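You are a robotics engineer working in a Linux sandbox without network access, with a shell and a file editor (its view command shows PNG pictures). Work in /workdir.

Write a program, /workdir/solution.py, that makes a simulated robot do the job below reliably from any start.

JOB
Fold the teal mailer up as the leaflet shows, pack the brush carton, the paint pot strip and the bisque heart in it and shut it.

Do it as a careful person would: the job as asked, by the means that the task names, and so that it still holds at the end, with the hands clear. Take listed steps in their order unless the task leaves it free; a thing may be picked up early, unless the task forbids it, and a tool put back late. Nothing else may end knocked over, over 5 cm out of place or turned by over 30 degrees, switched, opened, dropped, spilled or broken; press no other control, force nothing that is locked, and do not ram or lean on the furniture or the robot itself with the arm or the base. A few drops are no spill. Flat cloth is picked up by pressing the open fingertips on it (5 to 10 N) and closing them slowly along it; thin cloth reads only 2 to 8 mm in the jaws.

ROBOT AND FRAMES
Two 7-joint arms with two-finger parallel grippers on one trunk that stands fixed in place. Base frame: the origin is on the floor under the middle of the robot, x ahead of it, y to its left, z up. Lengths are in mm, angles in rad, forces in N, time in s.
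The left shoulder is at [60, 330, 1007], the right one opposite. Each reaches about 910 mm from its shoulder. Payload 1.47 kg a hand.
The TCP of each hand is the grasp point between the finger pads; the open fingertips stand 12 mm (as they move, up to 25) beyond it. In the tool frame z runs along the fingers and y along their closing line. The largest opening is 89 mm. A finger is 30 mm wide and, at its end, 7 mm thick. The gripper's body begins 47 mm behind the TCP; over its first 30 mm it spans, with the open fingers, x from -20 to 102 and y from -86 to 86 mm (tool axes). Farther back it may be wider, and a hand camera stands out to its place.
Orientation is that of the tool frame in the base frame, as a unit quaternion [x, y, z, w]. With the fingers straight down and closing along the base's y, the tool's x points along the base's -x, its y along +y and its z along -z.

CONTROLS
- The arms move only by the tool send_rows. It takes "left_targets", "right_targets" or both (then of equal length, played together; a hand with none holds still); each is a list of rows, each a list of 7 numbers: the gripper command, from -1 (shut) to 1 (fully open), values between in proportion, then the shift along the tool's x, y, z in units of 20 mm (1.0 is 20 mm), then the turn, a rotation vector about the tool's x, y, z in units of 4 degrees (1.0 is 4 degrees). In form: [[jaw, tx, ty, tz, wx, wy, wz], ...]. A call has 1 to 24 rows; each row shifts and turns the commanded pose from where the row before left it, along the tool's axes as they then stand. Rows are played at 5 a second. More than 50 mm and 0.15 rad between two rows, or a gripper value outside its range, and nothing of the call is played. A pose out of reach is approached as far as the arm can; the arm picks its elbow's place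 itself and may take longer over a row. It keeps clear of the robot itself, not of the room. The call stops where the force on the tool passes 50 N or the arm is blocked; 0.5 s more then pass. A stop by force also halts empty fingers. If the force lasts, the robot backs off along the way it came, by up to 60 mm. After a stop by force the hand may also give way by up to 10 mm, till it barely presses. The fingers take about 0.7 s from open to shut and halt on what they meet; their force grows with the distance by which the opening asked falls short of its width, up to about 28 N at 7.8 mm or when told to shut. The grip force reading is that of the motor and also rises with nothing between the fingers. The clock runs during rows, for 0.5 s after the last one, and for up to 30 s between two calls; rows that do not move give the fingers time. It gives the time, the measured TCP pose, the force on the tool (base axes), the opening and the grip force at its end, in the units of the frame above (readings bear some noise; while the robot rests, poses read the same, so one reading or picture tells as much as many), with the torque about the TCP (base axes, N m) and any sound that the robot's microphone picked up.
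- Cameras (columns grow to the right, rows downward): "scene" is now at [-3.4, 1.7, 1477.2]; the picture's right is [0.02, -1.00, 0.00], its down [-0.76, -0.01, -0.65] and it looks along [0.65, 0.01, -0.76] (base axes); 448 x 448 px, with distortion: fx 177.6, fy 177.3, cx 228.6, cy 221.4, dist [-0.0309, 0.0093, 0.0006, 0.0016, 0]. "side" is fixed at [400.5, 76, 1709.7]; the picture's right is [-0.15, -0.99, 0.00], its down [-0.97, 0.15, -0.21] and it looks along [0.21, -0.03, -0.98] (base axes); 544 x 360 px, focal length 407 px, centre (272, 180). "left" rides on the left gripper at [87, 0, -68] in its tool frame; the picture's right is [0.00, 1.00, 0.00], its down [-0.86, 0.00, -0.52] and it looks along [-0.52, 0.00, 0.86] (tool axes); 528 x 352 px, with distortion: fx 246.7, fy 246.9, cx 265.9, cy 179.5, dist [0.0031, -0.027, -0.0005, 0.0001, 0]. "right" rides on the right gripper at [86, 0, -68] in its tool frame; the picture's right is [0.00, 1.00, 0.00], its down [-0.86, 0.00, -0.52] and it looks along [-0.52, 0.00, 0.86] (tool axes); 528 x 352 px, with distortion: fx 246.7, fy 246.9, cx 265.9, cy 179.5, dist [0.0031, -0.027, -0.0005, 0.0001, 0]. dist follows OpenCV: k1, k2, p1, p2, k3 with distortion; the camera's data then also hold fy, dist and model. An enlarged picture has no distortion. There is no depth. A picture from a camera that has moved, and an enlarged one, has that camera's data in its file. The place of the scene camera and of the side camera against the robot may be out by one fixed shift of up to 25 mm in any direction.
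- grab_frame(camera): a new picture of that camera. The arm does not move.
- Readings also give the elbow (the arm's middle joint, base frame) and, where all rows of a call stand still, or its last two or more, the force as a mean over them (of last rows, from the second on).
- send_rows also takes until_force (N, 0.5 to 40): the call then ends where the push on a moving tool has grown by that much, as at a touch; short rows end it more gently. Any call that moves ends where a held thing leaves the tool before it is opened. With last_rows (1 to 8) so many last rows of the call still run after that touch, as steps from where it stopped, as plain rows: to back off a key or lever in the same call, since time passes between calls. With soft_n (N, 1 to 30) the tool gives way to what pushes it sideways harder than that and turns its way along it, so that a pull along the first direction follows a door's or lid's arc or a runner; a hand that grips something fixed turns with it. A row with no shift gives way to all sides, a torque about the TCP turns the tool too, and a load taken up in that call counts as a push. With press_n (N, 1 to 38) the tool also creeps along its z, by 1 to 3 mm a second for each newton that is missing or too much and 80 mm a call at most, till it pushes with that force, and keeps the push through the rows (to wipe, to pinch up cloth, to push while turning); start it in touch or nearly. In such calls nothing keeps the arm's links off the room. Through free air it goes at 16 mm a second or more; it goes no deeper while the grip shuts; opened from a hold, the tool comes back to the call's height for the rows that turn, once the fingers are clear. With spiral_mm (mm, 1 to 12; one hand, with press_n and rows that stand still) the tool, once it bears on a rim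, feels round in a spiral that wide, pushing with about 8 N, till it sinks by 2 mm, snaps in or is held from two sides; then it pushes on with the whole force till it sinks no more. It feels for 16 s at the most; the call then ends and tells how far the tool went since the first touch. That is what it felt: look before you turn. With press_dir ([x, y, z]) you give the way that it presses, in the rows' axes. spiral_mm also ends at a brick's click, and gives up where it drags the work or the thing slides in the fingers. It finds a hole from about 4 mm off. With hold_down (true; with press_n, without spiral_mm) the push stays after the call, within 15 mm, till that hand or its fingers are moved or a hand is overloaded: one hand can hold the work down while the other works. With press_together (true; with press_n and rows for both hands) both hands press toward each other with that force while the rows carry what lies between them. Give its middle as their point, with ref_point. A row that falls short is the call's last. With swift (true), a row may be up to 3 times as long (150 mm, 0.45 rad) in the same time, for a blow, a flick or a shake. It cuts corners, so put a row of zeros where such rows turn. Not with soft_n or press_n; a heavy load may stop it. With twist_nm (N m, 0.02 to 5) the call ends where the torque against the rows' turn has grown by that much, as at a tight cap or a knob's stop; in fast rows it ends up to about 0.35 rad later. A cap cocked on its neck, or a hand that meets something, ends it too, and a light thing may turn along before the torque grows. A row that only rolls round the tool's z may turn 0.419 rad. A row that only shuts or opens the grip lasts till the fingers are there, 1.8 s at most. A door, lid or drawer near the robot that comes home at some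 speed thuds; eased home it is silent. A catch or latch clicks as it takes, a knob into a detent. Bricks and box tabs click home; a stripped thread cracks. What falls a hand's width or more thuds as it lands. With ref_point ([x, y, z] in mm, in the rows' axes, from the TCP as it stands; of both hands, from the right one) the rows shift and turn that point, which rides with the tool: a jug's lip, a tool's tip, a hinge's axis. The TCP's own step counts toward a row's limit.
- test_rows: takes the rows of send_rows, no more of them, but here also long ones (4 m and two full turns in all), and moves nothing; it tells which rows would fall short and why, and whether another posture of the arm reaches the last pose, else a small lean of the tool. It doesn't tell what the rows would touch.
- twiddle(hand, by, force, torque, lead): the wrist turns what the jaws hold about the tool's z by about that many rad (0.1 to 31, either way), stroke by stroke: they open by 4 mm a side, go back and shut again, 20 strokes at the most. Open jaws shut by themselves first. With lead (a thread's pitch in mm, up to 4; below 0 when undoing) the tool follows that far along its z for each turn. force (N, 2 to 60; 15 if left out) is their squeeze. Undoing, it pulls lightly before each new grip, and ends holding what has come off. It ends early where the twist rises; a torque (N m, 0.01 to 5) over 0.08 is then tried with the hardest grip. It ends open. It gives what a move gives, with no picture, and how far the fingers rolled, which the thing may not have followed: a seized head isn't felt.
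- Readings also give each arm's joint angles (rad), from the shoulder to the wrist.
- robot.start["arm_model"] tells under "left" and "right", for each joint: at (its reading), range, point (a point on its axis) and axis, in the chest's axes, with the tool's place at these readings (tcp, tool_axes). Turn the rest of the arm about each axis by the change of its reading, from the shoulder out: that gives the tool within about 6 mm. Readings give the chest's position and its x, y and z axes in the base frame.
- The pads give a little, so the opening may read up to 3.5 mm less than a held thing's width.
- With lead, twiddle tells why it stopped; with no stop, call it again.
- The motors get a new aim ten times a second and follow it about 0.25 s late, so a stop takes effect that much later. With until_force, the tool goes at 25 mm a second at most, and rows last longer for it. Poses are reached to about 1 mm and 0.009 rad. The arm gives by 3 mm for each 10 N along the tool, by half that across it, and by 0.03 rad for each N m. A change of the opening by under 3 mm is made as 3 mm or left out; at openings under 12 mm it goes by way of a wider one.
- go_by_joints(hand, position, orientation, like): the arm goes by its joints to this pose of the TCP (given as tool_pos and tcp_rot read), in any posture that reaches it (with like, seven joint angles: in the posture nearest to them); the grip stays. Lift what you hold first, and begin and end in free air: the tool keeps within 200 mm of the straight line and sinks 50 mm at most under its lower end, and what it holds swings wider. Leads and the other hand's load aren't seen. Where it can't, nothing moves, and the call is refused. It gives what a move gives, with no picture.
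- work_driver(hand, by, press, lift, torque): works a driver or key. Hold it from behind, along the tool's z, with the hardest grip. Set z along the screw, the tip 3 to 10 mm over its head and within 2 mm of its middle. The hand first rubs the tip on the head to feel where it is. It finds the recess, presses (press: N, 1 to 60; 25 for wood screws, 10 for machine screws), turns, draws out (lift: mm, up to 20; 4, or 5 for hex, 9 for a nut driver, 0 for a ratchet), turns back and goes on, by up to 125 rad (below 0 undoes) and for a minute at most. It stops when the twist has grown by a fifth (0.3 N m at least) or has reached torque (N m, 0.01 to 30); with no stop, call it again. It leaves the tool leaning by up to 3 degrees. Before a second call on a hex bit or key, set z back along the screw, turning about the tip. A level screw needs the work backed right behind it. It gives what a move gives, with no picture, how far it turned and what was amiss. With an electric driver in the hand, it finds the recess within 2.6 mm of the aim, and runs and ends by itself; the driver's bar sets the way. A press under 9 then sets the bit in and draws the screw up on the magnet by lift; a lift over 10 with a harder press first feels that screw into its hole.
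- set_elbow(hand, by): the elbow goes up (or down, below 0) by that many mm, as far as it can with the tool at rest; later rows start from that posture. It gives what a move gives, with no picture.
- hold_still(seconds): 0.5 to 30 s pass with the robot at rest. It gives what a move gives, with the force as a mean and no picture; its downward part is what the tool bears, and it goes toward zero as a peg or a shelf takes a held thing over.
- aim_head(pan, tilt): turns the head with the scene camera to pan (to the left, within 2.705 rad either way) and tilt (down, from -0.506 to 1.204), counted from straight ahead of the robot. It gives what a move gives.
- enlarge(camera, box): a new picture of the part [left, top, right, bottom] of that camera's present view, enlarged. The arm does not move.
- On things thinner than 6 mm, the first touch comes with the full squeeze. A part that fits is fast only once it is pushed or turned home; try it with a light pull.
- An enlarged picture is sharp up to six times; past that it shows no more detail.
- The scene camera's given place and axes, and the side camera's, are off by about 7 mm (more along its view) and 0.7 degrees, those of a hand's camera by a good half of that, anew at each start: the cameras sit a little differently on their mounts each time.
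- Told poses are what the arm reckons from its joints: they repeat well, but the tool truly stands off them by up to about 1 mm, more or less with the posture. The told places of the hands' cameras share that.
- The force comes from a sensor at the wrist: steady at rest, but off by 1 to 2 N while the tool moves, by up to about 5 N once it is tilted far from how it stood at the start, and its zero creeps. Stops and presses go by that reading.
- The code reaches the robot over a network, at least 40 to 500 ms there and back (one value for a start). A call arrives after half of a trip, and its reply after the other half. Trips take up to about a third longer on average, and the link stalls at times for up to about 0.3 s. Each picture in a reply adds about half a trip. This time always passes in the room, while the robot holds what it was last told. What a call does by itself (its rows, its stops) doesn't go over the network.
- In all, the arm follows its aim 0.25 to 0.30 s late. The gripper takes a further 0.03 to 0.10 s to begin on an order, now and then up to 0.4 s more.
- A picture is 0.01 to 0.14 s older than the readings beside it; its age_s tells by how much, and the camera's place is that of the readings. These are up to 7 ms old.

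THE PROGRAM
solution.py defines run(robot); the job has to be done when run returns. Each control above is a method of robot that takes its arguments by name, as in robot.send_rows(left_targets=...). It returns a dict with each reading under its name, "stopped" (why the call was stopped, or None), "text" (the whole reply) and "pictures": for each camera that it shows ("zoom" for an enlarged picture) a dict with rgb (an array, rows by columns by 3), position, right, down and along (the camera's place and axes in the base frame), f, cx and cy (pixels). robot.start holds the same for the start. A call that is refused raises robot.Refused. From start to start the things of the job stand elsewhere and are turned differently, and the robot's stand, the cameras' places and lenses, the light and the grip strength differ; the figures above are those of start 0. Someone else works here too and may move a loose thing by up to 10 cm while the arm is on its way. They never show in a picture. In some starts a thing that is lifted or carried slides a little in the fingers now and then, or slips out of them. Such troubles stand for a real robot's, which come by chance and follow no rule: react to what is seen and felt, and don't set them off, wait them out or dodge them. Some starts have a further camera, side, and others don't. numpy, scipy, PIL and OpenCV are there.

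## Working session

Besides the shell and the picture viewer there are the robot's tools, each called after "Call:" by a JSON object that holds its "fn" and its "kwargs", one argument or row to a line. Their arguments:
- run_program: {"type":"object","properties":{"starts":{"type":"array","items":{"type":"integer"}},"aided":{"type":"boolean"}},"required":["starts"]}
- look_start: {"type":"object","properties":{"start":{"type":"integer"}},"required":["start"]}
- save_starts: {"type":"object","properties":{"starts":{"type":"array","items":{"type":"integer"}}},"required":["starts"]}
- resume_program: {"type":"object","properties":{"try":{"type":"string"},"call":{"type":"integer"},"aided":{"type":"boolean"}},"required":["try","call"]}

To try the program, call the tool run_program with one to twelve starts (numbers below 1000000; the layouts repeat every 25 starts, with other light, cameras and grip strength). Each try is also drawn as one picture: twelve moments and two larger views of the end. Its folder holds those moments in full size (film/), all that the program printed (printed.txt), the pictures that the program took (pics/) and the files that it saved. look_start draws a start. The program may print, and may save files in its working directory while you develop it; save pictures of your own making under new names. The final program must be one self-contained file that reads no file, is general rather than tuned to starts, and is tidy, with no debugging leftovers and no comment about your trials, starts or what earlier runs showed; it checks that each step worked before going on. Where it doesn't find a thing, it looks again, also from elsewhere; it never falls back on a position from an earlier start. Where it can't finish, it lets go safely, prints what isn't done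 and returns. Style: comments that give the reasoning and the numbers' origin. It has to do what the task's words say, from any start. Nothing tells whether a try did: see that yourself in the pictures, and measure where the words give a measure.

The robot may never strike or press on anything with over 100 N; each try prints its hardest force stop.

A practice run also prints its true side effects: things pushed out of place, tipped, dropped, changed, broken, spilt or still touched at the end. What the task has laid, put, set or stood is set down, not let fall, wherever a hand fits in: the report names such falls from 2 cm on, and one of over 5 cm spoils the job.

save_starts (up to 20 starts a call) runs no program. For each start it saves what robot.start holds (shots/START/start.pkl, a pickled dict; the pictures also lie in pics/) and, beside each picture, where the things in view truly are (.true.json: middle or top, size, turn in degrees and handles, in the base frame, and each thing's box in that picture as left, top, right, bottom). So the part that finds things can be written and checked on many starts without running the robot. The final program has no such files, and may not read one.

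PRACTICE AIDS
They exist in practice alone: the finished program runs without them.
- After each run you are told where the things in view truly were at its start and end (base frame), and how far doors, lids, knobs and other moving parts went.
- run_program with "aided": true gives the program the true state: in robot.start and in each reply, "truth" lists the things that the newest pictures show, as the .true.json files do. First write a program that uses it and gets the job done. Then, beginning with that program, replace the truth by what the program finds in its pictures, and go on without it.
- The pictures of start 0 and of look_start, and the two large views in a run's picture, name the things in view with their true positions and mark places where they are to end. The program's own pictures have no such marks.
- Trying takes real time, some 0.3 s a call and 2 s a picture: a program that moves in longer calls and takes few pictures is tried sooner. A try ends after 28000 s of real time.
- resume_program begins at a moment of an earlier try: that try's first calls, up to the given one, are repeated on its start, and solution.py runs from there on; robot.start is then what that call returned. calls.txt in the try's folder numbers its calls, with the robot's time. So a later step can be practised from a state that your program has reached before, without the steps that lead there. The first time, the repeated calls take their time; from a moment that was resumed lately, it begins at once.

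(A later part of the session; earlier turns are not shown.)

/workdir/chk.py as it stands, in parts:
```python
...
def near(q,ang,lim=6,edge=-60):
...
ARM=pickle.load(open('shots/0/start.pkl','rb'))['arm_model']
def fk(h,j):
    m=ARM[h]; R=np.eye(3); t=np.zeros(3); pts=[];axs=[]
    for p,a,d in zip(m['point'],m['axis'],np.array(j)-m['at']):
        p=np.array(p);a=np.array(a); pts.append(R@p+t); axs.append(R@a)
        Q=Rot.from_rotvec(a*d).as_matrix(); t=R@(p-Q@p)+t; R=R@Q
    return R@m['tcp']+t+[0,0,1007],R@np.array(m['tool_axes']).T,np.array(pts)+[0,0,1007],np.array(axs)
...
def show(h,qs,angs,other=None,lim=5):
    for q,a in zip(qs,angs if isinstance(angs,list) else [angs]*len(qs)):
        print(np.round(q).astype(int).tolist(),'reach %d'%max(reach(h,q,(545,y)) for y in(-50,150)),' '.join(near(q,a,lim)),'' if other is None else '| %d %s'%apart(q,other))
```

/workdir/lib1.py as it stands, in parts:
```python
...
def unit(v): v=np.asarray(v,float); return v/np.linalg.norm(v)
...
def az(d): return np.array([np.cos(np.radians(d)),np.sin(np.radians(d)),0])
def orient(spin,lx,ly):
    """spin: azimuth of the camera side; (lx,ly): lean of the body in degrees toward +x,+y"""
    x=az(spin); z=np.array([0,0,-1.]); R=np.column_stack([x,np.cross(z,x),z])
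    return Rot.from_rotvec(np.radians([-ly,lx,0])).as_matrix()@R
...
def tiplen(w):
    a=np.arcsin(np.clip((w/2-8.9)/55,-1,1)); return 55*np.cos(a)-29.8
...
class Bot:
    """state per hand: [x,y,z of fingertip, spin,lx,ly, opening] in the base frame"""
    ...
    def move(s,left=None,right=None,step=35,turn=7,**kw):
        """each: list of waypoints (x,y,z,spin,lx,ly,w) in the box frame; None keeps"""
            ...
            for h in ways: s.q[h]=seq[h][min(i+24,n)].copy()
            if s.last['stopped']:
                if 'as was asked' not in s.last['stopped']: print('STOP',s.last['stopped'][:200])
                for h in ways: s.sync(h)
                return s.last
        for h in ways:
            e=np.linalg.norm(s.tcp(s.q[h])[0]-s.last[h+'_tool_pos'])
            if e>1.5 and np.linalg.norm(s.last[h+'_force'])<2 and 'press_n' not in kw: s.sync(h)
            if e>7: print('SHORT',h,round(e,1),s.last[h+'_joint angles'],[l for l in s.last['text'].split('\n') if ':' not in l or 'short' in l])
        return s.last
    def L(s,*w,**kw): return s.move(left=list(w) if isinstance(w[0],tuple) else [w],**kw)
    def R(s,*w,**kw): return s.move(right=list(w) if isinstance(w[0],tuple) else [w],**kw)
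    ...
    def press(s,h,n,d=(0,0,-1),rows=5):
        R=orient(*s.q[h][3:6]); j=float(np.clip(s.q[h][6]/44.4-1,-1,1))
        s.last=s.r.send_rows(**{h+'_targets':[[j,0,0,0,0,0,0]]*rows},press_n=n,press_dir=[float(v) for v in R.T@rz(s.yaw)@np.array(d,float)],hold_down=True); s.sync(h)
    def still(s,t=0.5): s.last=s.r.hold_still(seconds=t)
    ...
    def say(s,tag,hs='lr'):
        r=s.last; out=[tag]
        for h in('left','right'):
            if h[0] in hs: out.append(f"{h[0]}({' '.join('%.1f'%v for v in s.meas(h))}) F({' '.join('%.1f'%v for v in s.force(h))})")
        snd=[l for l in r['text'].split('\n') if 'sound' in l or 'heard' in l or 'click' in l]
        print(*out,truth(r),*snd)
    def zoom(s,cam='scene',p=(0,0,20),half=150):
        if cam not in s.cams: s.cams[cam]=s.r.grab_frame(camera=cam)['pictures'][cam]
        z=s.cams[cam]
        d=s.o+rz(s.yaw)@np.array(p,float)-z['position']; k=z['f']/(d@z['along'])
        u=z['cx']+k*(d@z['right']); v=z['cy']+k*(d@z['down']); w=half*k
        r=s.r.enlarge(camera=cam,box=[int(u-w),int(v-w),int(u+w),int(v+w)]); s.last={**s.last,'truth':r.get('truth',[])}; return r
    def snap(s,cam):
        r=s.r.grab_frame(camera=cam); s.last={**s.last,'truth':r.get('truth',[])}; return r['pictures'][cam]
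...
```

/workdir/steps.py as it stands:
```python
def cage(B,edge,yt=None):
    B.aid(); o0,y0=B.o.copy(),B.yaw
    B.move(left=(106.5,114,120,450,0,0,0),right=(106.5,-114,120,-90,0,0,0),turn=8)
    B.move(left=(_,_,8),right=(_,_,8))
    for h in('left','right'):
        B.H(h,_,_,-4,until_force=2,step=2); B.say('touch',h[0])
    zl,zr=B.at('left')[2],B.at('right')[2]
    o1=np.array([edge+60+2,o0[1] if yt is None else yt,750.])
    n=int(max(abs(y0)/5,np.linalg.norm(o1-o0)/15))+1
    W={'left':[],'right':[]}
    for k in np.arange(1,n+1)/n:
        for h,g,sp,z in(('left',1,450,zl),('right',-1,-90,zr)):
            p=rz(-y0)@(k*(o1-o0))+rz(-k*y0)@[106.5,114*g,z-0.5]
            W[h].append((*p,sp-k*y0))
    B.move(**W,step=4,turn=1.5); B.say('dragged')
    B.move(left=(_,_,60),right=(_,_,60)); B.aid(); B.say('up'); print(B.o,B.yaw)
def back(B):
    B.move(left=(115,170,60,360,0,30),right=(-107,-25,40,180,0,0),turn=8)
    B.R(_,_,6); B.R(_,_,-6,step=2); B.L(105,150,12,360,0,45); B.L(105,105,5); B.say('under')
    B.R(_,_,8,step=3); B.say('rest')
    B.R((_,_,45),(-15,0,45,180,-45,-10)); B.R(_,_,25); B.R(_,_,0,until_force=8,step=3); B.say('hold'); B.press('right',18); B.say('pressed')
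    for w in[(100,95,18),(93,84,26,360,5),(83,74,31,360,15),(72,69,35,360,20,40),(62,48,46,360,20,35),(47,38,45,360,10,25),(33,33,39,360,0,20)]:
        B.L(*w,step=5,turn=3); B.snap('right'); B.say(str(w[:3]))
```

```bash
cd /workdir
cat >> lib1.py <<'E'
TIPPTS=np.array([(x,y,0) for x in(-15,15) for y in(-7,7)]+[(x,y,-10) for x in(-10,10) for y in(-15,15)],float)
def touch(p,n,spin,lx,ly):
    """tip state such that the shut fingertip touches the plane through p (normal n toward the finger)"""
    n=unit(n); P=TIPPTS@orient(spin,lx,ly).T
    return (*(np.array(p,float)-n*(P@n).min()),spin,lx,ly)
def wall(a,r,y,spin,lx,ly,g=1):
    t=np.radians(a); n=np.array([g*np.sin(t),0,-np.cos(t)])
    return touch(np.array([g*(45.5+r*np.cos(t)),y,1.5+r*np.sin(t)])+1.5*n,n,spin,lx,ly)
E
cat > t1.py <<'E'
from chk import *; from lib1 import wall
P=[(20,110,88,0,45),(35,108,80,10,45),(50,100,70,22,42),(65,85,58,28,38),(80,65,48,25,33),(95,48,40,20,30),(110,44,35,12,25),(130,42,30,5,20),(148,42,30,0,20)]
hold=(-24,-10,16,180,-60,-15,0)
for a,r,y,lx,ly in P:
    q=(*wall(a,r,y,360,lx,ly),0); print(a,end=' '); show('left',[q],{'B':a,'lw':30 if a<60 else 15},hold); print('   ',near(hold,{'B':a}))
E
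python3 t1.py
```

```text
20 [156, 88, 19, 360, 0, 45, 0] reach 575 pad-lw:4 back-lw:-1 link-lw:0 | 182 pad-pad
    ['pad-floor:-1', 'pad-table:2', 'back-floor:6']
35 [146, 80, 46, 360, 10, 45, 0] reach 606 pad-lw:4 back-LID:5 back-lw:1 link-lw:5 | 171 pad-pad
    ['pad-floor:-1', 'pad-table:2', 'back-floor:6']
50 [123, 70, 67, 360, 22, 42, 0] reach 639 pad-LID:-1 pad-lw:-1 back-LID:-1 back-lw:-0 | 154 pad-pad
    ['pad-floor:-1', 'pad-table:2', 'back-floor:6']
65 [97, 58, 71, 360, 28, 38, 0] reach 646 pad-LID:0 pad-lw:3 back-LID:4 back-lw:4 body-T:3 | 129 pad-pad
    ['pad-floor:-1', 'pad-table:2', 'back-floor:6']
80 [73, 48, 63, 360, 25, 33, 0] reach 619 pad-LID:-0 | 101 pad-pad
    ['pad-floor:-1', 'pad-table:2', 'back-floor:6']
95 [57, 40, 51, 360, 20, 30, 0] reach 589 pad-B:0 pad-LID:2 | 79 pad-pad
    ['pad-floor:-1', 'pad-table:2', 'back-floor:6']
110 [45, 35, 48, 360, 12, 25, 0] reach 553 pad-B:0 pad-LID:4 | 64 pad-pad
    ['pad-floor:-1', 'pad-table:2', 'back-floor:6']
130 [29, 30, 43, 360, 5, 20, 0] reach 520 pad-B:-0 pad-LID:4 | 45 pad-pad
    ['pad-floor:-1', 'pad-table:2', 'back-floor:6']
148 [16, 30, 33, 360, 0, 20, 0] reach 488 pad-B:0 pad-LID:3 | 34 pad-pad
    ['pad-floor:-1', 'pad-table:2', 'back-floor:6', 'body-LID:3', 'body-T:-1']
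```

```bash
cd /workdir; python3 - <<'E'
s=open('steps.py').read(); s=s[:s.index('def back')]
s+='''def back(B):
    B.move(left=(155,170,60,360,0,30),right=(-107,-25,40,180,0,0),turn=8)
    B.R(_,_,6); B.R(_,_,-7,step=2); B.L(155,150,10,360,0,45); B.L(155,100,10); B.say('under')
    B.R(_,_,8,step=3); B.say('rest')
    B.R((_,_,45),(-24,-10,45,180,-60,-15)); B.R(_,_,28); B.R(_,_,5,until_force=8,step=3); B.say('hold'); B.press('right',20); B.say('pressed')
    P=[(20,110,88,0,45),(35,108,80,10,45),(50,100,70,20,42),(65,85,58,25,38),(80,65,48,23,33),(95,48,40,20,30),(110,44,35,12,25),(130,42,30,5,20),(140,42,30,0,20),(148,42,30,0,20)]
    for a,r,y,lx,ly in P:
        B.L(*wall(a,r,y,360,lx,ly),step=5,turn=3); B.snap('left'); B.say(f'B{a}')
    for a in (130,110,90): B.L(*wall(a,44,30,360,10,20),step=5,turn=3)
    B.L(90,60,70,360,15,30); B.snap('left'); B.say('free')
'''
open('steps.py','w').write(s)
E
cat lib1.py steps.py > solution.py; cat >> solution.py <<'E'
def run(robot):
    B=Bot(robot); cage(B,430); back(B)
    B.zoom('scene',(50,0,20),220); B.snap('left'); B.snap('right')
E
```

```text
(no output)
```

Call:
{"fn": "run_program", "kwargs": {
  "starts": [12],
  "aided": true
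}}

```text
start 12: the program ran to its end; ended at 66 s after 46 calls; force stops 0; side effects: kit box is still touched; picture: runs/016_start12/film.png
truly, at the start (base frame, mm): teal mailer middle [577.0, 56.0, 751.0], turned -93.0 degrees; brush carton middle [738.0, -177.0, 758.0], turned 134.0 degrees; teal mailer inside top [581.0, 56.0, 753.0], turned -93.0 degrees; paint pot strip middle [717.0, 236.0, 758.0], turned -71.0 degrees; bisque heart middle [645.0, -281.0, 758.0], turned 4.0 degrees; teal mailer left front ear middle [511.0, 159.0, 751.0], turned to -0.0 degrees (shut 90.0, open 0.0); teal mailer front wall middle [504.0, 60.0, 751.0], turned to 0.0 degrees (shut 90.0, open 0.0); teal mailer right front ear middle [499.0, -39.0, 751.0], turned to -0.0 degrees (shut 90.0, open 0.0); teal mailer right inner wall middle [568.0, -119.0, 751.0], turned to -0.0 degrees (shut 90.0, open 0.0); teal mailer left outer wall middle [584.0, 168.0, 751.0], turned to -0.0 degrees (shut 90.0, open 0.0); teal mailer left wall top middle [585.0, 200.0, 751.0], turned to -0.0 degrees (shut 90.0, open 0.0); teal mailer right wall top middle [569.0, -88.0, 751.0], turned to -0.0 degrees (shut 90.0, open 0.0); teal mailer left inner wall middle [587.0, 231.0, 751.0], turned to -0.0 degrees (shut 90.0, open 0.0); teal mailer right outer wall middle [571.0, -56.0, 751.0], turned to -0.0 degrees (shut 90.0, open 0.0); drying fan plug middle [515.0, -422.0, 865.0], turned 0.0 degrees; teal mailer left back ear middle [655.0, 151.0, 751.0], turned to 0.0 degrees (shut 90.0, open 0.0)
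truly, at the end (base frame, mm): teal mailer middle [487.0, 42.0, 751.0], turned -95.0 degrees; brush carton middle [738.0, -177.0, 758.0], turned 134.0 degrees; teal mailer inside top [491.0, 42.0, 753.0], turned -95.0 degrees; paint pot strip middle [717.0, 236.0, 758.0], turned -71.0 degrees; bisque heart middle [645.0, -281.0, 758.0], turned 4.0 degrees; teal mailer front wall middle [414.0, 49.0, 751.0], turned to 0.0 degrees (shut 90.0, open 0.0); teal mailer left back ear middle [568.0, 135.0, 751.0], turned to 0.0 degrees (shut 90.0, open 0.0); teal mailer left lid wing middle [641.0, 121.0, 752.0], turned to 1.3 degrees (shut 90.0, open 0.0); teal mailer right front ear middle [406.0, -50.0, 752.0], turned to 1.1 degrees (shut 90.0, open 0.0); teal mailer left front ear middle [424.0, 148.0, 752.0], turned to 0.1 degrees (shut 90.0, open 0.0); teal mailer back wall middle [561.0, 35.0, 751.0], turned to -0.0 degrees (shut 90.0, open 0.0); teal mailer right outer wall middle [477.0, -69.0, 752.0], turned to 0.3 degrees (shut 90.0, open 0.0); teal mailer left outer wall middle [497.0, 154.0, 751.0], turned to 0.0 degrees (shut 90.0, open 0.0); teal mailer lid middle [633.0, 29.0, 752.0], turned to 0.1 degrees (shut 90.0, open 0.0); teal mailer left wall top middle [500.0, 186.0, 752.0], turned to 0.0 degrees (shut 90.0, open 0.0); teal mailer right wall top middle [474.0, -101.0, 752.0], turned to 0.1 degrees (shut 90.0, open 0.0)
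truly, parts that move: teal mailer left front ear turns from 90 (shut) to 0 (open) degrees: -0 at the start, -0 to 0.1 on the way, 0.1 at the end; teal mailer front wall turns from 90 (shut) to 0 (open) degrees: 0 at the start, -2.6 to 0 on the way, 0 at the end; teal mailer right front ear turns from 90 (shut) to 0 (open) degrees: -0 at the start, -0 to 1.2 on the way, 1.1 at the end; teal mailer right inner wall turns from 90 (shut) to 0 (open) degrees: -0 at the start, -0 to -0 on the way, -0 at the end; teal mailer left outer wall turns from 90 (shut) to 0 (open) degrees: -0 at the start, -0.3 to -0 on the way, 0 at the end; teal mailer left wall top turns from 90 (shut) to 0 (open) degrees: -0 at the start, -0 to -0 on the way, 0 at the end; teal mailer right wall top turns from 90 (shut) to 0 (open) degrees: -0 at the start, -0 to 0.1 on the way, 0.1 at the end; teal mailer left inner wall turns from 90 (shut) to 0 (open) degrees: -0 at the start, -0 to -0 on the way, 0 at the end
touch l(106.0 114.2 -0.2) F(0.3 0.3 0.7) M[577, 56, 751] -3 t0 
touch r(106.6 -114.5 0.4) F(0.3 0.3 -0.2) M[577, 56, 751] -3 t0 
dragged l(16.7 114.4 -0.1) F(1.9 0.1 2.4) r(27.2 -112.6 0.4) F(-0.0 0.3 0.0) M[494, 56, 752] -1 t0 
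up l(103.6 116.6 59.7) F(0.3 -0.1 0.1) r(106.8 -110.8 59.6) F(-0.5 0.2 0.1) M[493, 55, 752] -1 t0 
[493.  55. 750.] -1.0
under l(154.8 99.4 9.7) F(0.2 0.1 -0.2) r(-107.2 -25.2 -7.1) F(0.2 0.4 1.2) M[489, 55, 770] -1 t16 F=-3
rest l(155.0 99.9 9.8) F(0.3 -0.1 -0.1) r(-107.6 -25.1 7.8) F(0.1 0.7 -0.5) M[486, 42, 752] -5 t0 F=-1 rfe=1 lw=1
hold l(155.0 99.9 9.8) F(0.3 -0.1 0.0) r(-23.8 -10.1 16.2) F(-0.5 0.4 2.1) M[486, 42, 751] -5 t0 rfe=1 lw=1
pressed l(154.7 99.9 10.1) F(0.2 0.0 -0.0) r(-23.9 -10.2 15.4) F(-5.1 -1.9 16.0) M[486, 42, 751] -5 t0 rfe=1 lw=1
B20 l(156.2 87.9 18.8) F(0.3 0.0 -0.1) r(-23.8 -10.2 15.4) F(-6.0 -2.5 20.2) M[487, 42, 751] -5 t0 rfe=1 lw=1
B35 l(145.5 80.6 45.5) F(0.3 -0.2 -0.1) r(-23.8 -10.0 15.4) F(-5.5 -2.2 20.1) M[487, 42, 751] -5 t0 rfe=1 lw=1
B50 l(122.8 70.0 66.1) F(0.2 -0.2 -0.2) r(-23.7 -10.0 15.4) F(-5.2 -1.9 20.1) M[487, 42, 751] -5 t0 rfe=1 lw=1
B65 l(96.6 58.0 70.9) F(0.2 -0.1 0.0) r(-23.6 -10.0 15.4) F(-5.2 -2.1 19.9) M[487, 42, 751] -5 t0 rfe=1 lw=1
B80 l(72.0 48.6 62.0) F(0.2 0.0 -0.2) r(-23.6 -9.9 15.4) F(-4.7 -1.8 19.8) M[487, 42, 751] -5 t0 rfe=1 lw=1
B95 l(57.1 39.9 50.3) F(0.2 0.1 0.0) r(-23.5 -10.0 15.4) F(-5.0 -1.9 19.8) M[487, 42, 751] -5 t0 rfe=1 lw=1
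B110 l(44.9 35.9 48.0) F(0.4 -0.1 0.2) r(-23.5 -10.0 15.4) F(-4.5 -1.7 19.7) M[487, 42, 751] -5 t0 rfe=1 lw=1
B130 l(29.0 30.3 42.7) F(0.4 -0.1 0.1) r(-23.4 -9.8 15.4) F(-3.6 -1.6 19.8) M[487, 42, 751] -5 t0 rfe=1 lw=1
B140 l(21.2 30.1 37.8) F(0.6 -0.2 0.0) r(-23.4 -9.8 15.4) F(-3.1 -1.3 19.6) M[487, 42, 751] -5 t0 rfe=1 lw=1
B148 l(15.2 30.2 33.1) F(0.4 -0.1 0.1) r(-23.4 -9.8 15.4) F(-3.4 -1.4 19.8) M[487, 42, 751] -5 t0 rfe=1 lw=1
free l(89.0 60.0 70.0) F(0.4 -0.2 -0.1) r(-23.2 -9.7 15.2) F(-3.8 -1.9 19.8) M[487, 42, 751] -5 t0 rfe=1 lw=1
```

```bash
cd /workdir
python3 - <<'E'
s=open('steps.py').read(); s=s[:s.index('def back')].replace('edge+60+2','edge+25')
s+='''def back(B):
    B.move(left=(155,170,60,360,0,30),right=(-60,-60,100,-90,-30,0,30),turn=8)
    B.R((-130,0,60,-90,-90,0),(-125,0,1.5)); print(B.last['right_joint angles'],B.last['right_elbow']); B.say('front')
    B.R(-31,0,1.5,step=12); B.say('in'); B.R(_,_,_,_,_,_,0); B.still(); B.snap('left'); B.say('shut'); print(B.last['right_grip_width'],B.last['right_gripper_force'])
    B.move(left=(155,150,10,360,0,45),right=(_,_,70),step=15); B.L(155,90,10); B.snap('left'); B.say('under')
    B.R(_,_,2,step=8); B.snap('left'); B.say('rest')
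    P=[(20,110,88,0,45),(35,108,80,10,45),(50,100,70,20,42),(65,85,58,25,38),(80,65,48,23,33),(95,48,40,20,30),(110,44,35,12,25),(130,42,30,5,20),(140,42,30,0,20),(148,42,30,0,20)]
    for a,r,y,lx,ly in P:
        B.L(*wall(a,r,y,360,lx,ly),step=5,turn=3); B.snap('left'); B.say(f'B{a}')
    for a in (130,110,90): B.L(*wall(a,44,30,360,10,20),step=5,turn=3)
    B.L(90,60,70,360,15,30); B.snap('left'); B.say('free')
'''
open('steps.py','w').write(s)
E
cat lib1.py steps.py > solution.py; cat >> solution.py <<'E'
def run(robot):
    B=Bot(robot); cage(B,430); back(B)
    B.zoom('scene',(50,0,20),220); B.snap('left'); B.snap('right')
E
```

```text
(no output)
```

Call:
{"fn": "run_program", "kwargs": {
  "starts": [12],
  "aided": true
}}

```text
start 12: the program ran to its end; ended at 58 s after 47 calls; force stops 0; side effects: none; picture: runs/017_start12/film.png
truly, at the start (base frame, mm): teal mailer middle [577.0, 56.0, 751.0], turned -93.0 degrees; brush carton middle [738.0, -177.0, 758.0], turned 134.0 degrees; teal mailer inside top [581.0, 56.0, 753.0], turned -93.0 degrees; paint pot strip middle [717.0, 236.0, 758.0], turned -71.0 degrees; bisque heart middle [645.0, -281.0, 758.0], turned 4.0 degrees; teal mailer left front ear middle [511.0, 159.0, 751.0], turned to -0.0 degrees (shut 90.0, open 0.0); teal mailer front wall middle [504.0, 60.0, 751.0], turned to 0.0 degrees (shut 90.0, open 0.0); teal mailer right front ear middle [499.0, -39.0, 751.0], turned to -0.0 degrees (shut 90.0, open 0.0); teal mailer right inner wall middle [568.0, -119.0, 751.0], turned to -0.0 degrees (shut 90.0, open 0.0); teal mailer left outer wall middle [584.0, 168.0, 751.0], turned to -0.0 degrees (shut 90.0, open 0.0); teal mailer left wall top middle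 [585.0, 200.0, 751.0], turned to -0.0 degrees (shut 90.0, open 0.0); teal mailer right wall top middle [569.0, -88.0, 751.0], turned to -0.0 degrees (shut 90.0, open 0.0); teal mailer left inner wall middle [587.0, 231.0, 751.0], turned to -0.0 degrees (shut 90.0, open 0.0); teal mailer right outer wall middle [571.0, -56.0, 751.0], turned to -0.0 degrees (shut 90.0, open 0.0); drying fan plug middle [515.0, -422.0, 865.0], turned 0.0 degrees; teal mailer left back ear middle [655.0, 151.0, 751.0], turned to 0.0 degrees (shut 90.0, open 0.0)
truly, at the end (base frame, mm): teal mailer middle [456.0, 54.0, 752.0], turned -90.0 degrees; brush carton middle [738.0, -177.0, 758.0], turned 134.0 degrees; teal mailer inside top [460.0, 54.0, 753.0], turned -90.0 degrees; paint pot strip middle [717.0, 236.0, 758.0], turned -71.0 degrees; bisque heart middle [645.0, -281.0, 758.0], turned 4.0 degrees; teal mailer left back ear middle [528.0, 154.0, 752.0], turned to -0.0 degrees (shut 90.0, open 0.0); teal mailer left lid wing middle [602.0, 147.0, 752.0], turned to 0.0 degrees (shut 90.0, open 0.0); teal mailer front wall middle [383.0, 54.0, 751.0], turned to 0.0 degrees (shut 90.0, open 0.0); teal mailer back wall middle [530.0, 55.0, 752.0], turned to -0.0 degrees (shut 90.0, open 0.0); teal mailer right front ear middle [384.0, -46.0, 751.0], turned to 0.0 degrees (shut 90.0, open 0.0); teal mailer lid middle [603.0, 55.0, 752.0], turned to 0.0 degrees (shut 90.0, open 0.0); teal mailer left outer wall middle [455.0, 166.0, 752.0], turned to 0.0 degrees (shut 90.0, open 0.0); teal mailer left wall top middle [455.0, 198.0, 752.0], turned to -0.0 degrees (shut 90.0, open 0.0); teal mailer right outer wall middle [457.0, -58.0, 752.0], turned to 0.0 degrees (shut 90.0,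 open 0.0); teal mailer tuck flap middle [671.0, 56.0, 752.0], turned to -0.0 degrees (shut 90.0, open 0.0); teal mailer left front ear middle [383.0, 153.0, 751.0], turned to 0.0 degrees (shut 90.0, open 0.0)
truly, parts that move: teal mailer left front ear turns from 90 (shut) to 0 (open) degrees: -0 at the start, -0 to -0 on the way, 0 at the end; teal mailer front wall turns from 90 (shut) to 0 (open) degrees: 0 at the start, 0 to 0 on the way, 0 at the end; teal mailer right front ear turns from 90 (shut) to 0 (open) degrees: -0 at the start, -0 to -0 on the way, 0 at the end; teal mailer right inner wall turns from 90 (shut) to 0 (open) degrees: -0 at the start, -0 to -0 on the way, -0 at the end; teal mailer left outer wall turns from 90 (shut) to 0 (open) degrees: -0 at the start, -0 to -0 on the way, 0 at the end; teal mailer left wall top turns from 90 (shut) to 0 (open) degrees: -0 at the start, -0 to -0 on the way, -0 at the end; teal mailer right wall top turns from 90 (shut) to 0 (open) degrees: -0 at the start, -0 to -0 on the way, -0 at the end; teal mailer left inner wall turns from 90 (shut) to 0 (open) degrees: -0 at the start, -0 to -0 on the way, -0 at the end
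d 0.052 rad)"]
[2.66, 0.949, -1.4, 2.639, 0.089, 0.115, 2.939] [-131.9, -170.9, 1169.9]
front l(154.3 169.4 59.8) F(0.0 0.0 -0.1) r(-85.7 -35.6 84.5) F(-0.7 0.2 -0.1) M[456, 54, 752] 0 t0 
SHORT right 104.7 [2.656, 0.949, -1.395, 2.639, 0.091, 0.113, 2.939] ["right hand out of reach, approached as far as the arm can: row 1 (row 1: the arm would meet the robot's body; short by 10.0 mm and 0.0 rad)"]
in l(154.5 169.5 59.8) F(0.2 -0.1 0.1) r(-85.7 -35.5 83.4) F(-0.6 0.1 -0.1) M[456, 54, 752] 0 t0 
shut l(154.5 169.5 59.8) F(0.2 -0.1 -0.1) r(-85.1 -35.7 83.6) F(-0.4 0.1 0.2) M[456, 54, 752] 0 t0 
0.0 20.4
SHORT left 28.3 [0.122, 0.571, -0.18, 1.827, 0.925, 1.023, -0.651] ["right hand out of reach, approached as far as the arm can: row 2 (row 2: the arm would meet the robot's body; short by 3.0 mm and 0.0 rad)"]
SHORT right 9.5 [2.642, 0.946, -1.388, 2.637, 0.049, 0.103, 2.978] ["right hand out of reach, approached as far as the arm can: row 2 (row 2: the arm would meet the robot's body; short by 3.0 mm and 0.0 rad)"]
under l(154.6 90.8 9.0) F(0.1 0.1 0.0) r(-85.5 -35.5 79.7) F(-0.4 0.4 0.1) M[456, 54, 752] 0 t0 
SHORT right 77.6 [2.642, 0.946, -1.388, 2.637, 0.051, 0.103, 2.978] ["right hand out of reach, approached as far as the arm can: row 1 (row 1: the arm would meet the robot's body; short by 8.0 mm and 0.0 rad)"]
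rest l(154.7 89.7 10.0) F(0.1 0.0 -0.1) r(-85.5 -35.5 79.6) F(-0.3 0.3 0.0) M[456, 54, 752] 0 t0 
B20 l(156.4 87.8 18.4) F(0.3 0.0 -0.3) r(-85.5 -35.5 79.6) F(-0.4 0.5 0.0) M[456, 54, 752] 0 t0 
B35 l(145.6 80.2 45.2) F(0.1 -0.1 -0.1) r(-85.5 -35.5 79.6) F(-0.2 0.3 -0.1) M[456, 54, 752] 0 t0 
B50 l(123.0 69.4 66.1) F(-0.1 -0.3 -0.3) r(-85.4 -35.5 79.6) F(-0.2 0.5 0.0) M[456, 54, 752] 0 t0 
B65 l(97.0 57.2 70.4) F(0.3 -0.1 0.0) r(-85.4 -35.5 79.6) F(0.0 0.4 0.0) M[456, 54, 752] 0 t0 
B80 l(73.2 47.9 62.3) F(0.3 -0.1 0.2) r(-85.5 -35.5 79.6) F(0.0 0.4 0.1) M[456, 54, 752] 0 t0 
B95 l(57.2 39.6 50.1) F(0.2 -0.4 0.1) r(-85.5 -35.5 79.7) F(0.0 0.3 0.1) M[456, 54, 752] 0 t0 
B110 l(45.5 34.8 47.6) F(1.0 0.8 -0.5) r(-85.5 -35.4 79.6) F(0.0 0.4 -0.1) M[456, 54, 752] 0 t0 
B130 l(28.6 29.3 41.9) F(0.0 0.0 -0.1) r(-85.5 -35.5 79.7) F(-0.2 0.4 0.2) M[456, 54, 752] 0 t0 
B140 l(22.3 29.3 38.1) F(0.4 -0.1 0.1) r(-85.5 -35.5 79.7) F(-0.2 0.4 0.2) M[456, 54, 752] 0 t0 
B148 l(16.0 29.4 33.3) F(0.4 -0.1 0.2) r(-85.5 -35.5 79.6) F(-0.1 0.2 0.2) M[456, 54, 752] 0 t0 
free l(90.2 59.9 69.2) F(0.3 0.1 -0.3) r(-85.4 -35.5 79.6) F(0.0 0.3 -0.2) M[456, 54, 752] 0 t0
```

```bash
cd /workdir; cat > t1.py <<'E'
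from chk import *
for a in (40,50,60):
  for x,y in((-38,-72),(-36,-68),(-40,-62)):
    q=(x,y,1.5,90+a,-90*np.cos(np.radians(a)),-90*np.sin(np.radians(a)),30); print(a,x,y,[s for s in near(q,{},10,-20) if s[:3] not in('pad','bac') or 'table' in s])
E
python3 t1.py
python3 - <<'E'
s=open('steps.py').read().replace('edge+25','edge+18')
a=s.index("    B.move(left=(155,170,60"); b=s.index("    B.move(left=(155,150,10")
s=s[:a]+'''    u=-az(50); lv=lambda d,z,l=90:(-38+d*u[0],-68+d*u[1],z,140,l*u[0],l*u[1],30)
    B.move(left=(155,170,60,360,0,30),right=lv(0,100,0),turn=8)
    B.R(lv(60,80,45),lv(100,40),lv(100,1.5)); print(B.last['right_joint angles'],B.last['right_elbow']); B.say('front')
    B.R(*lv(0,1.5),step=12); B.say('in'); B.R(_,_,_,_,_,_,0); B.still(); B.snap('left'); B.say('shut'); print(B.last['right_grip_width'],B.last['right_gripper_force'],B.last['right_joint angles'],B.last['right_elbow'])
'''+s[b:]
open('steps.py','w').write(s)
s=open('lib1.py').read().replace("if e>7: print('SHORT',h,round(e,1),s.last[h+'_joint angles'],[l for l in s.last['text'].split('\\n') if ':' not in l or 'short' in l])","if e>7: print('SHORT',h,round(e,1),s.last[h+'_joint angles'],s.last[h+'_elbow'],[l for l in s.last['text'].split('\\n') if ':' not in l or 'short' in l])\n            if e>25: raise SystemExit")
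open('lib1.py','w').write(s)
E
cat lib1.py steps.py > solution.py; cat >> solution.py <<'E'
def run(robot):
    B=Bot(robot); cage(B,430); back(B)
    B.zoom('scene',(50,0,20),220); B.snap('left'); B.snap('right')
E
```

```text
40 -38 -72 ['pad-table:8']
40 -36 -68 ['pad-table:6']
40 -40 -62 []
50 -38 -72 ['pad-table:7']
50 -36 -68 ['pad-table:5']
50 -40 -62 ['pad-table:9']
60 -38 -72 ['pad-table:5']
60 -36 -68 ['pad-table:3']
60 -40 -62 ['pad-table:7']
```

Call:
{"fn": "run_program", "kwargs": {
  "starts": [12],
  "aided": true
}}

```text
start 12: the program ran to its end; ended at 35 s after 11 calls; force stops 0; side effects: none; picture: runs/018_start12/film.png
truly, at the start (base frame, mm): teal mailer middle [577.0, 56.0, 751.0], turned -93.0 degrees; brush carton middle [738.0, -177.0, 758.0], turned 134.0 degrees; teal mailer inside top [581.0, 56.0, 753.0], turned -93.0 degrees; paint pot strip middle [717.0, 236.0, 758.0], turned -71.0 degrees; bisque heart middle [645.0, -281.0, 758.0], turned 4.0 degrees; teal mailer left front ear middle [511.0, 159.0, 751.0], turned to -0.0 degrees (shut 90.0, open 0.0); teal mailer front wall middle [504.0, 60.0, 751.0], turned to 0.0 degrees (shut 90.0, open 0.0); teal mailer right front ear middle [499.0, -39.0, 751.0], turned to -0.0 degrees (shut 90.0, open 0.0); teal mailer right inner wall middle [568.0, -119.0, 751.0], turned to -0.0 degrees (shut 90.0, open 0.0); teal mailer left outer wall middle [584.0, 168.0, 751.0], turned to -0.0 degrees (shut 90.0, open 0.0); teal mailer left wall top middle [585.0, 200.0, 751.0], turned to -0.0 degrees (shut 90.0, open 0.0); teal mailer right wall top middle [569.0, -88.0, 751.0], turned to -0.0 degrees (shut 90.0, open 0.0); teal mailer left inner wall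 middle [587.0, 231.0, 751.0], turned to -0.0 degrees (shut 90.0, open 0.0); teal mailer right outer wall middle [571.0, -56.0, 751.0], turned to -0.0 degrees (shut 90.0, open 0.0); drying fan plug middle [515.0, -422.0, 865.0], turned 0.0 degrees; teal mailer left back ear middle [655.0, 151.0, 751.0], turned to 0.0 degrees (shut 90.0, open 0.0)
truly, at the end (base frame, mm): teal mailer middle [450.0, 56.0, 752.0], turned -91.0 degrees; brush carton middle [738.0, -177.0, 758.0], turned 134.0 degrees; teal mailer inside top [454.0, 56.0, 753.0], turned -91.0 degrees; paint pot strip middle [717.0, 236.0, 758.0], turned -71.0 degrees; bisque heart middle [645.0, -281.0, 758.0], turned 4.0 degrees; teal mailer right front ear middle [375.0, -41.0, 751.0], turned to 0.0 degrees (shut 90.0, open 0.0); teal mailer left lid wing middle [598.0, 145.0, 752.0], turned to 0.0 degrees (shut 90.0, open 0.0); teal mailer right wall top middle [447.0, -87.0, 752.0], turned to -0.0 degrees (shut 90.0, open 0.0); teal mailer right inner wall middle [446.0, -118.0, 752.0], turned to -0.0 degrees (shut 90.0, open 0.0); teal mailer right outer wall middle [447.0, -56.0, 752.0], turned to 0.0 degrees (shut 90.0, open 0.0); teal mailer left back ear middle [525.0, 154.0, 752.0], turned to 0.0 degrees (shut 90.0, open 0.0); teal mailer front wall middle [376.0, 58.0, 751.0], turned to -0.0 degrees (shut 90.0, open 0.0); teal mailer left inner wall middle [454.0, 231.0, 752.0], turned to -0.0 degrees (shut 90.0, open 0.0); teal mailer left wall top middle [454.0, 200.0, 752.0], turned to -0.0 degrees (shut 90.0, open 0.0); teal mailer left outer wall middle [453.0, 168.0, 752.0], turned to 0.0 degrees (shut 90.0, open 0.0); teal mailer right back ear middle [520.0, -45.0, 752.0], turned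 to -0.0 degrees (shut 90.0, open 0.0)
truly, parts that move: teal mailer left front ear turns from 90 (shut) to 0 (open) degrees: -0 at the start, -0 to -0 on the way, -0 at the end; teal mailer front wall turns from 90 (shut) to 0 (open) degrees: 0 at the start, 0 to 0 on the way, -0 at the end; teal mailer right front ear turns from 90 (shut) to 0 (open) degrees: -0 at the start, -0 to -0 on the way, 0 at the end; teal mailer right inner wall turns from 90 (shut) to 0 (open) degrees: -0 at the start, -0 to -0 on the way, -0 at the end; teal mailer left outer wall turns from 90 (shut) to 0 (open) degrees: -0 at the start, -0 to -0 on the way, 0 at the end; teal mailer left wall top turns from 90 (shut) to 0 (open) degrees: -0 at the start, -0 to -0 on the way, -0 at the end; teal mailer right wall top turns from 90 (shut) to 0 (open) degrees: -0 at the start, -0 to -0 on the way, -0 at the end; teal mailer left inner wall turns from 90 (shut) to 0 (open) degrees: -0 at the start, -0 to -0 on the way, -0 at the end
touch l(107.0 113.9 -0.1) F(0.0 0.0 0.4) M[577, 56, 751] -3 t0 
touch r(107.1 -114.0 0.4) F(-0.2 0.6 0.2) M[577, 56, 751] -3 t0 
dragged l(-27.2 112.6 -0.1) F(0.3 -0.1 0.3) r(-16.1 -115.6 0.2) F(2.1 0.1 2.9) M[451, 56, 752] -1 t0 
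up l(104.0 116.6 59.7) F(0.1 0.1 -0.1) r(106.5 -112.1 59.4) F(0.0 0.0 -0.4) M[450, 56, 752] -1 t0 
[450.  56. 750.] -1.0
SHORT right 65.3 [2.602, -1.271, -2.412, 2.988, -0.468, -1.491, -2.733] [328.2, -449.0, 1056.0] ["right hand out of reach, approached as far as the arm can: row 12 (row 12: the arm would meet the robot's body; short by 11.0 mm and 0.105 rad)"]
```

```bash
cd /workdir; cat >> chk.py <<'E'
def ik(h,p,R,j0,it=150,fix=None):
    j=np.array(j0,float); lo,hi=np.array(ARM[h]['range']).T
    for _ in range(it):
        t,Q,pts,ax=fk(h,j); e=np.r_[(p-t)/200,Rot.from_matrix(R@Q.T).as_rotvec()]
        if np.abs(e).max()<1e-3: return j
        J=np.vstack([np.cross(ax,t-pts).T/200,ax.T]); d=J.T@np.linalg.solve(J@J.T+0.01*np.eye(6),e)
        j=np.clip(j+d*min(1,0.4/np.abs(d).max()),lo,hi)
def pose(q,M):
    R=orient(*q[3:6]); return np.array(q[:3],float)+[*M,750]-R[:,2]*tiplen(q[6]),R
E
cat > t1.py <<'E'
from chk import *; from lib1 import az
np.set_printoptions(suppress=True,linewidth=160)
print(np.array(ARM['right']['range']).T); print(np.array(ARM['right']['point'])); print(np.array(ARM['right']['axis']))
rng=np.random.default_rng(0)
for a in (30,50,70):
    u=-az(a); q=(-38+60*u[0],-68+60*u[1],1.5,90+a,90*u[0],90*u[1],30); p,R=pose(q,(450,56)); S=[]
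    for k in range(60):
        j=ik('right',p,R,rng.uniform([-1,-2,-3,0.5,-3,-1.5,-3],[3,2,3,3,3,3,3]))
        if j is not None and j[1]>0 and abs(j[4])<1.8: S.append(j)
    print(a,p.round())
    for j in sorted(S,key=lambda j:j[0])[::2]: print(j.round(2),fk('right',j)[2][[3,5]].round().tolist())
E
python3 t1.py
```

```text
[[-3.05433 -2.02458 -3.05433 -0.05236 -3.05433 -1.65806 -3.05433]
 [ 3.05433  2.05949  3.05433  3.15905  3.05433  3.10669  3.05433]]
[[  60.  -330.     0. ]
 [  60.  -330.     0. ]
 [  43.1 -454.2  264.8]
 [  87.  -429.3  279.3]
 [ 370.9 -223.1  265.8]
 [ 370.9 -223.1  265.8]
 [ 428.8 -174.   168.7]]
[[ 0.      0.      1.    ]
 [-0.9908  0.1351  0.    ]
 [-0.0578 -0.4239  0.9038]
 [-0.5452  0.7718  0.3272]
 [ 0.7395  0.6266 -0.2459]
 [-0.6464  0.763   0.0003]
 [-0.0006 -0.0002 -1.    ]]
30 [339. -54. 752.]
[ 1.72  1.52 -0.34  2.48  1.06 -1.66 -0.67] [[34.0, -36.0, 971.0], [155.0, -229.0, 704.0]]
[ 3.05  1.83 -0.78  2.59 -1.79  0.27  2.59] [[-209.0, -269.0, 895.0], [93.0, -122.0, 792.0]]
50 [357. -77. 752.]
[-1.24  2.01  0.39  2.61 -1.27 -0.83 -3.05] [[158.0, -555.0, 839.0], [141.0, -217.0, 745.0]]
70 [383. -92. 752.]
[-0.99  1.15  0.77  2.53  1.56  0.84  1.26] [[245.0, -547.0, 1091.0], [320.0, -332.0, 824.0]]
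[-0.04  1.34  0.08  2.29 -1.25 -1.66 -2.06] [[357.0, -339.0, 1022.0], [265.0, -312.0, 684.0]]
[-0.04  1.34  0.08  2.29 -1.25 -1.66 -2.06] [[357.0, -339.0, 1022.0], [265.0, -312.0, 684.0]]
```

View /workdir/runs/018_start12/film.png

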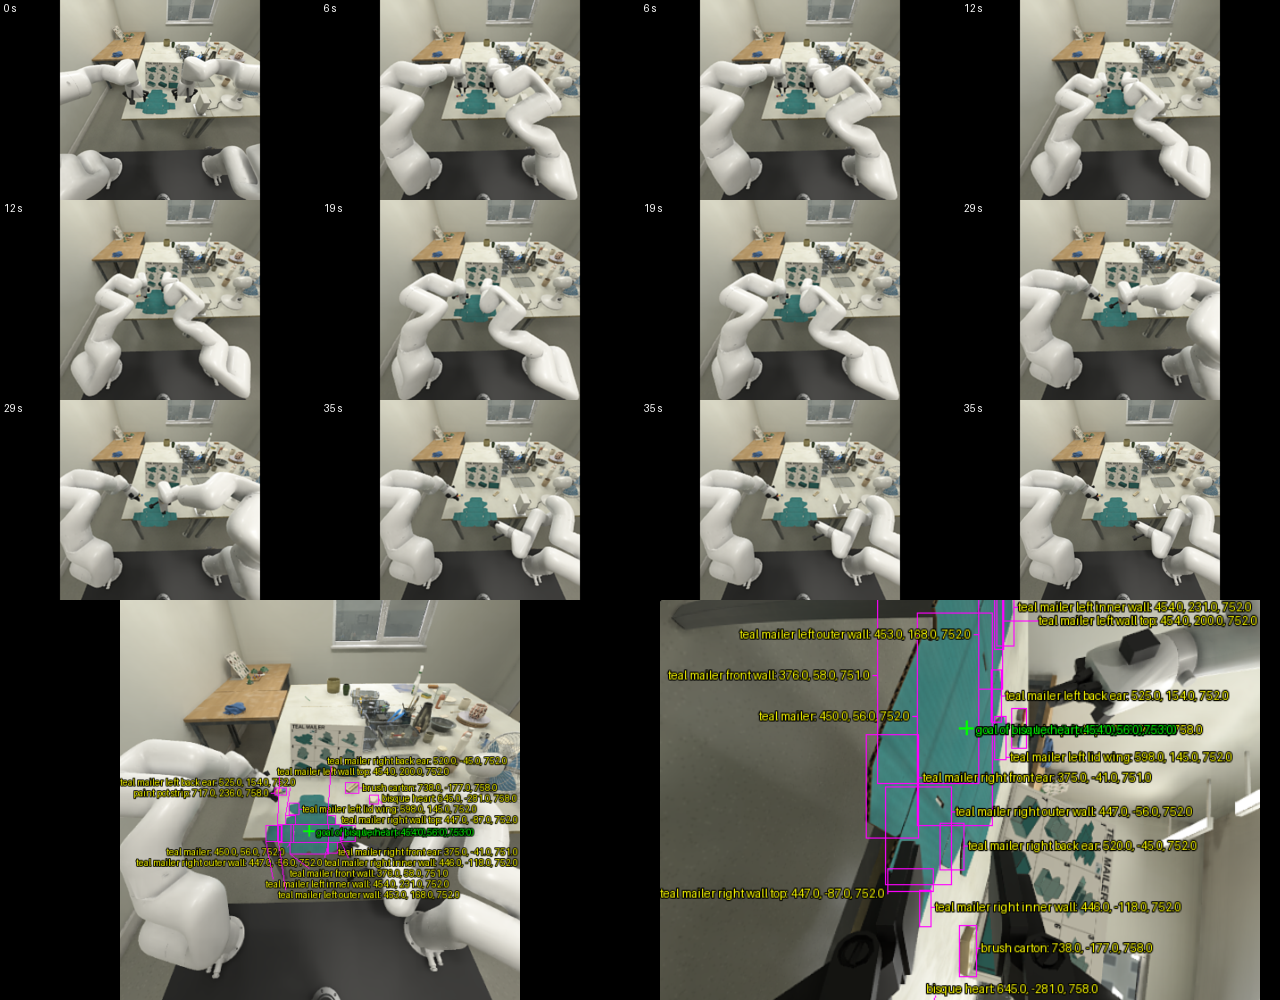

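```bash
cd /workdir
cat > t1.py <<'E'
from chk import *; from lib1 import wall
P=[(20,110,88,0,70),(35,105,75,8,70),(50,92,62,18,65),(65,75,55,22,60),(80,58,50,22,57),(95,46,45,20,55),(110,44,40,15,50),(130,42,35,8,45),(148,42,35,0,40)]
hold=(-24,-10,16,180,-60,-15,0)
for a,r,y,lx,ly in P:
    q=(*wall(a,r,y,450,lx,ly),0); print(a,end=' '); show('left',[q],{'B':a,'lw':15 if a<60 else 5},hold,8)
E
python3 t1.py
python3 - <<'E'
s=open('steps.py').read().replace('edge+18','edge+60'); s=s[:s.index('def back')]
s+='''def back(B):
    B.move(left=(155,170,60,450,0,45),right=(-107,-25,40,180,0,0),turn=8)
    B.R(_,_,6); B.R(_,_,-6,step=2); B.L(155,150,24,450,0,70); B.L(155,92,24); B.say('under')
    B.R(_,_,8,step=3); B.say('rest')
    B.R((_,_,45),(-24,-10,45,180,-60,-15)); B.R(_,_,28); B.R(_,_,5,until_force=12,step=3); B.say('hold'); B.press('right',20); B.say('pressed')
    P=[(20,110,88,0,70),(35,105,75,8,70),(50,92,62,18,65),(65,75,55,22,60),(80,58,50,22,57),(95,46,45,20,55),(110,44,40,15,50),(130,42,35,8,45),(140,42,35,4,42),(148,42,35,0,40)]
    for a,r,y,lx,ly in P:
        B.L(*wall(a,r,y,450,lx,ly),step=5,turn=3); B.snap('left'); B.say(f'B{a}')
    for a in (130,110,90): B.L(*wall(a,44,35,450,12,45),step=5,turn=3)
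    B.L(90,60,70,450,15,45); B.snap('left'); B.say('free')
'''
open('steps.py','w').write(s)
E
cat lib1.py steps.py > solution.py; cat >> solution.py <<'E'
def run(robot):
    B=Bot(robot); cage(B,430); back(B)
    B.zoom('scene',(50,0,20),220); B.snap('left'); B.snap('right')
E
```

```text
20 [155, 88, 22, 450, 0, 70, 0] reach 600 pad-lw:2 pad-table:7 back-lw:4 cam-table:-65 | 186 back-pad
35 [143, 75, 45, 450, 8, 70, 0] reach 611 pad-LID:3 pad-lw:3 back-lw:-1 link-lw:2 cam-table:-44 | 173 back-pad
50 [120, 62, 59, 450, 18, 65, 0] reach 618 pad-LID:4 pad-lw:5 back-LID:0 back-lw:0 link-lw:-1 cam-table:-21 | 149 pad-pad
65 [93, 55, 62, 450, 22, 60, 0] reach 604 pad-LID:6 back-LID:-0 back-lw:1 link-lw:-1 body-lw:8 cam-table:-7 | 124 pad-pad
80 [69, 50, 56, 450, 22, 57, 0] reach 580 pad-B:5 pad-LID:6 back-B:-0 back-LID:0 back-lw:2 link-lw:-1 body-lw:1 cam-table:-5 | 102 pad-pad
95 [56, 45, 49, 450, 20, 55, 0] reach 558 pad-B:3 back-B:-0 back-LID:3 back-lw:6 link-lw:-1 body-lw:-1 cam-table:-6 | 86 pad-pad
110 [43, 40, 47, 450, 15, 50, 0] reach 530 pad-B:1 back-B:-0 back-LID:3 link-lw:-1 body-lw:1 | 72 pad-pad
130 [29, 35, 42, 450, 8, 45, 0] reach 494 pad-B:0 back-B:2 back-LID:5 | 55 pad-pad
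148 [17, 35, 35, 450, 0, 40, 0] reach 456 pad-B:-0 back-B:5 back-LID:5 | 42 pad-pad
```

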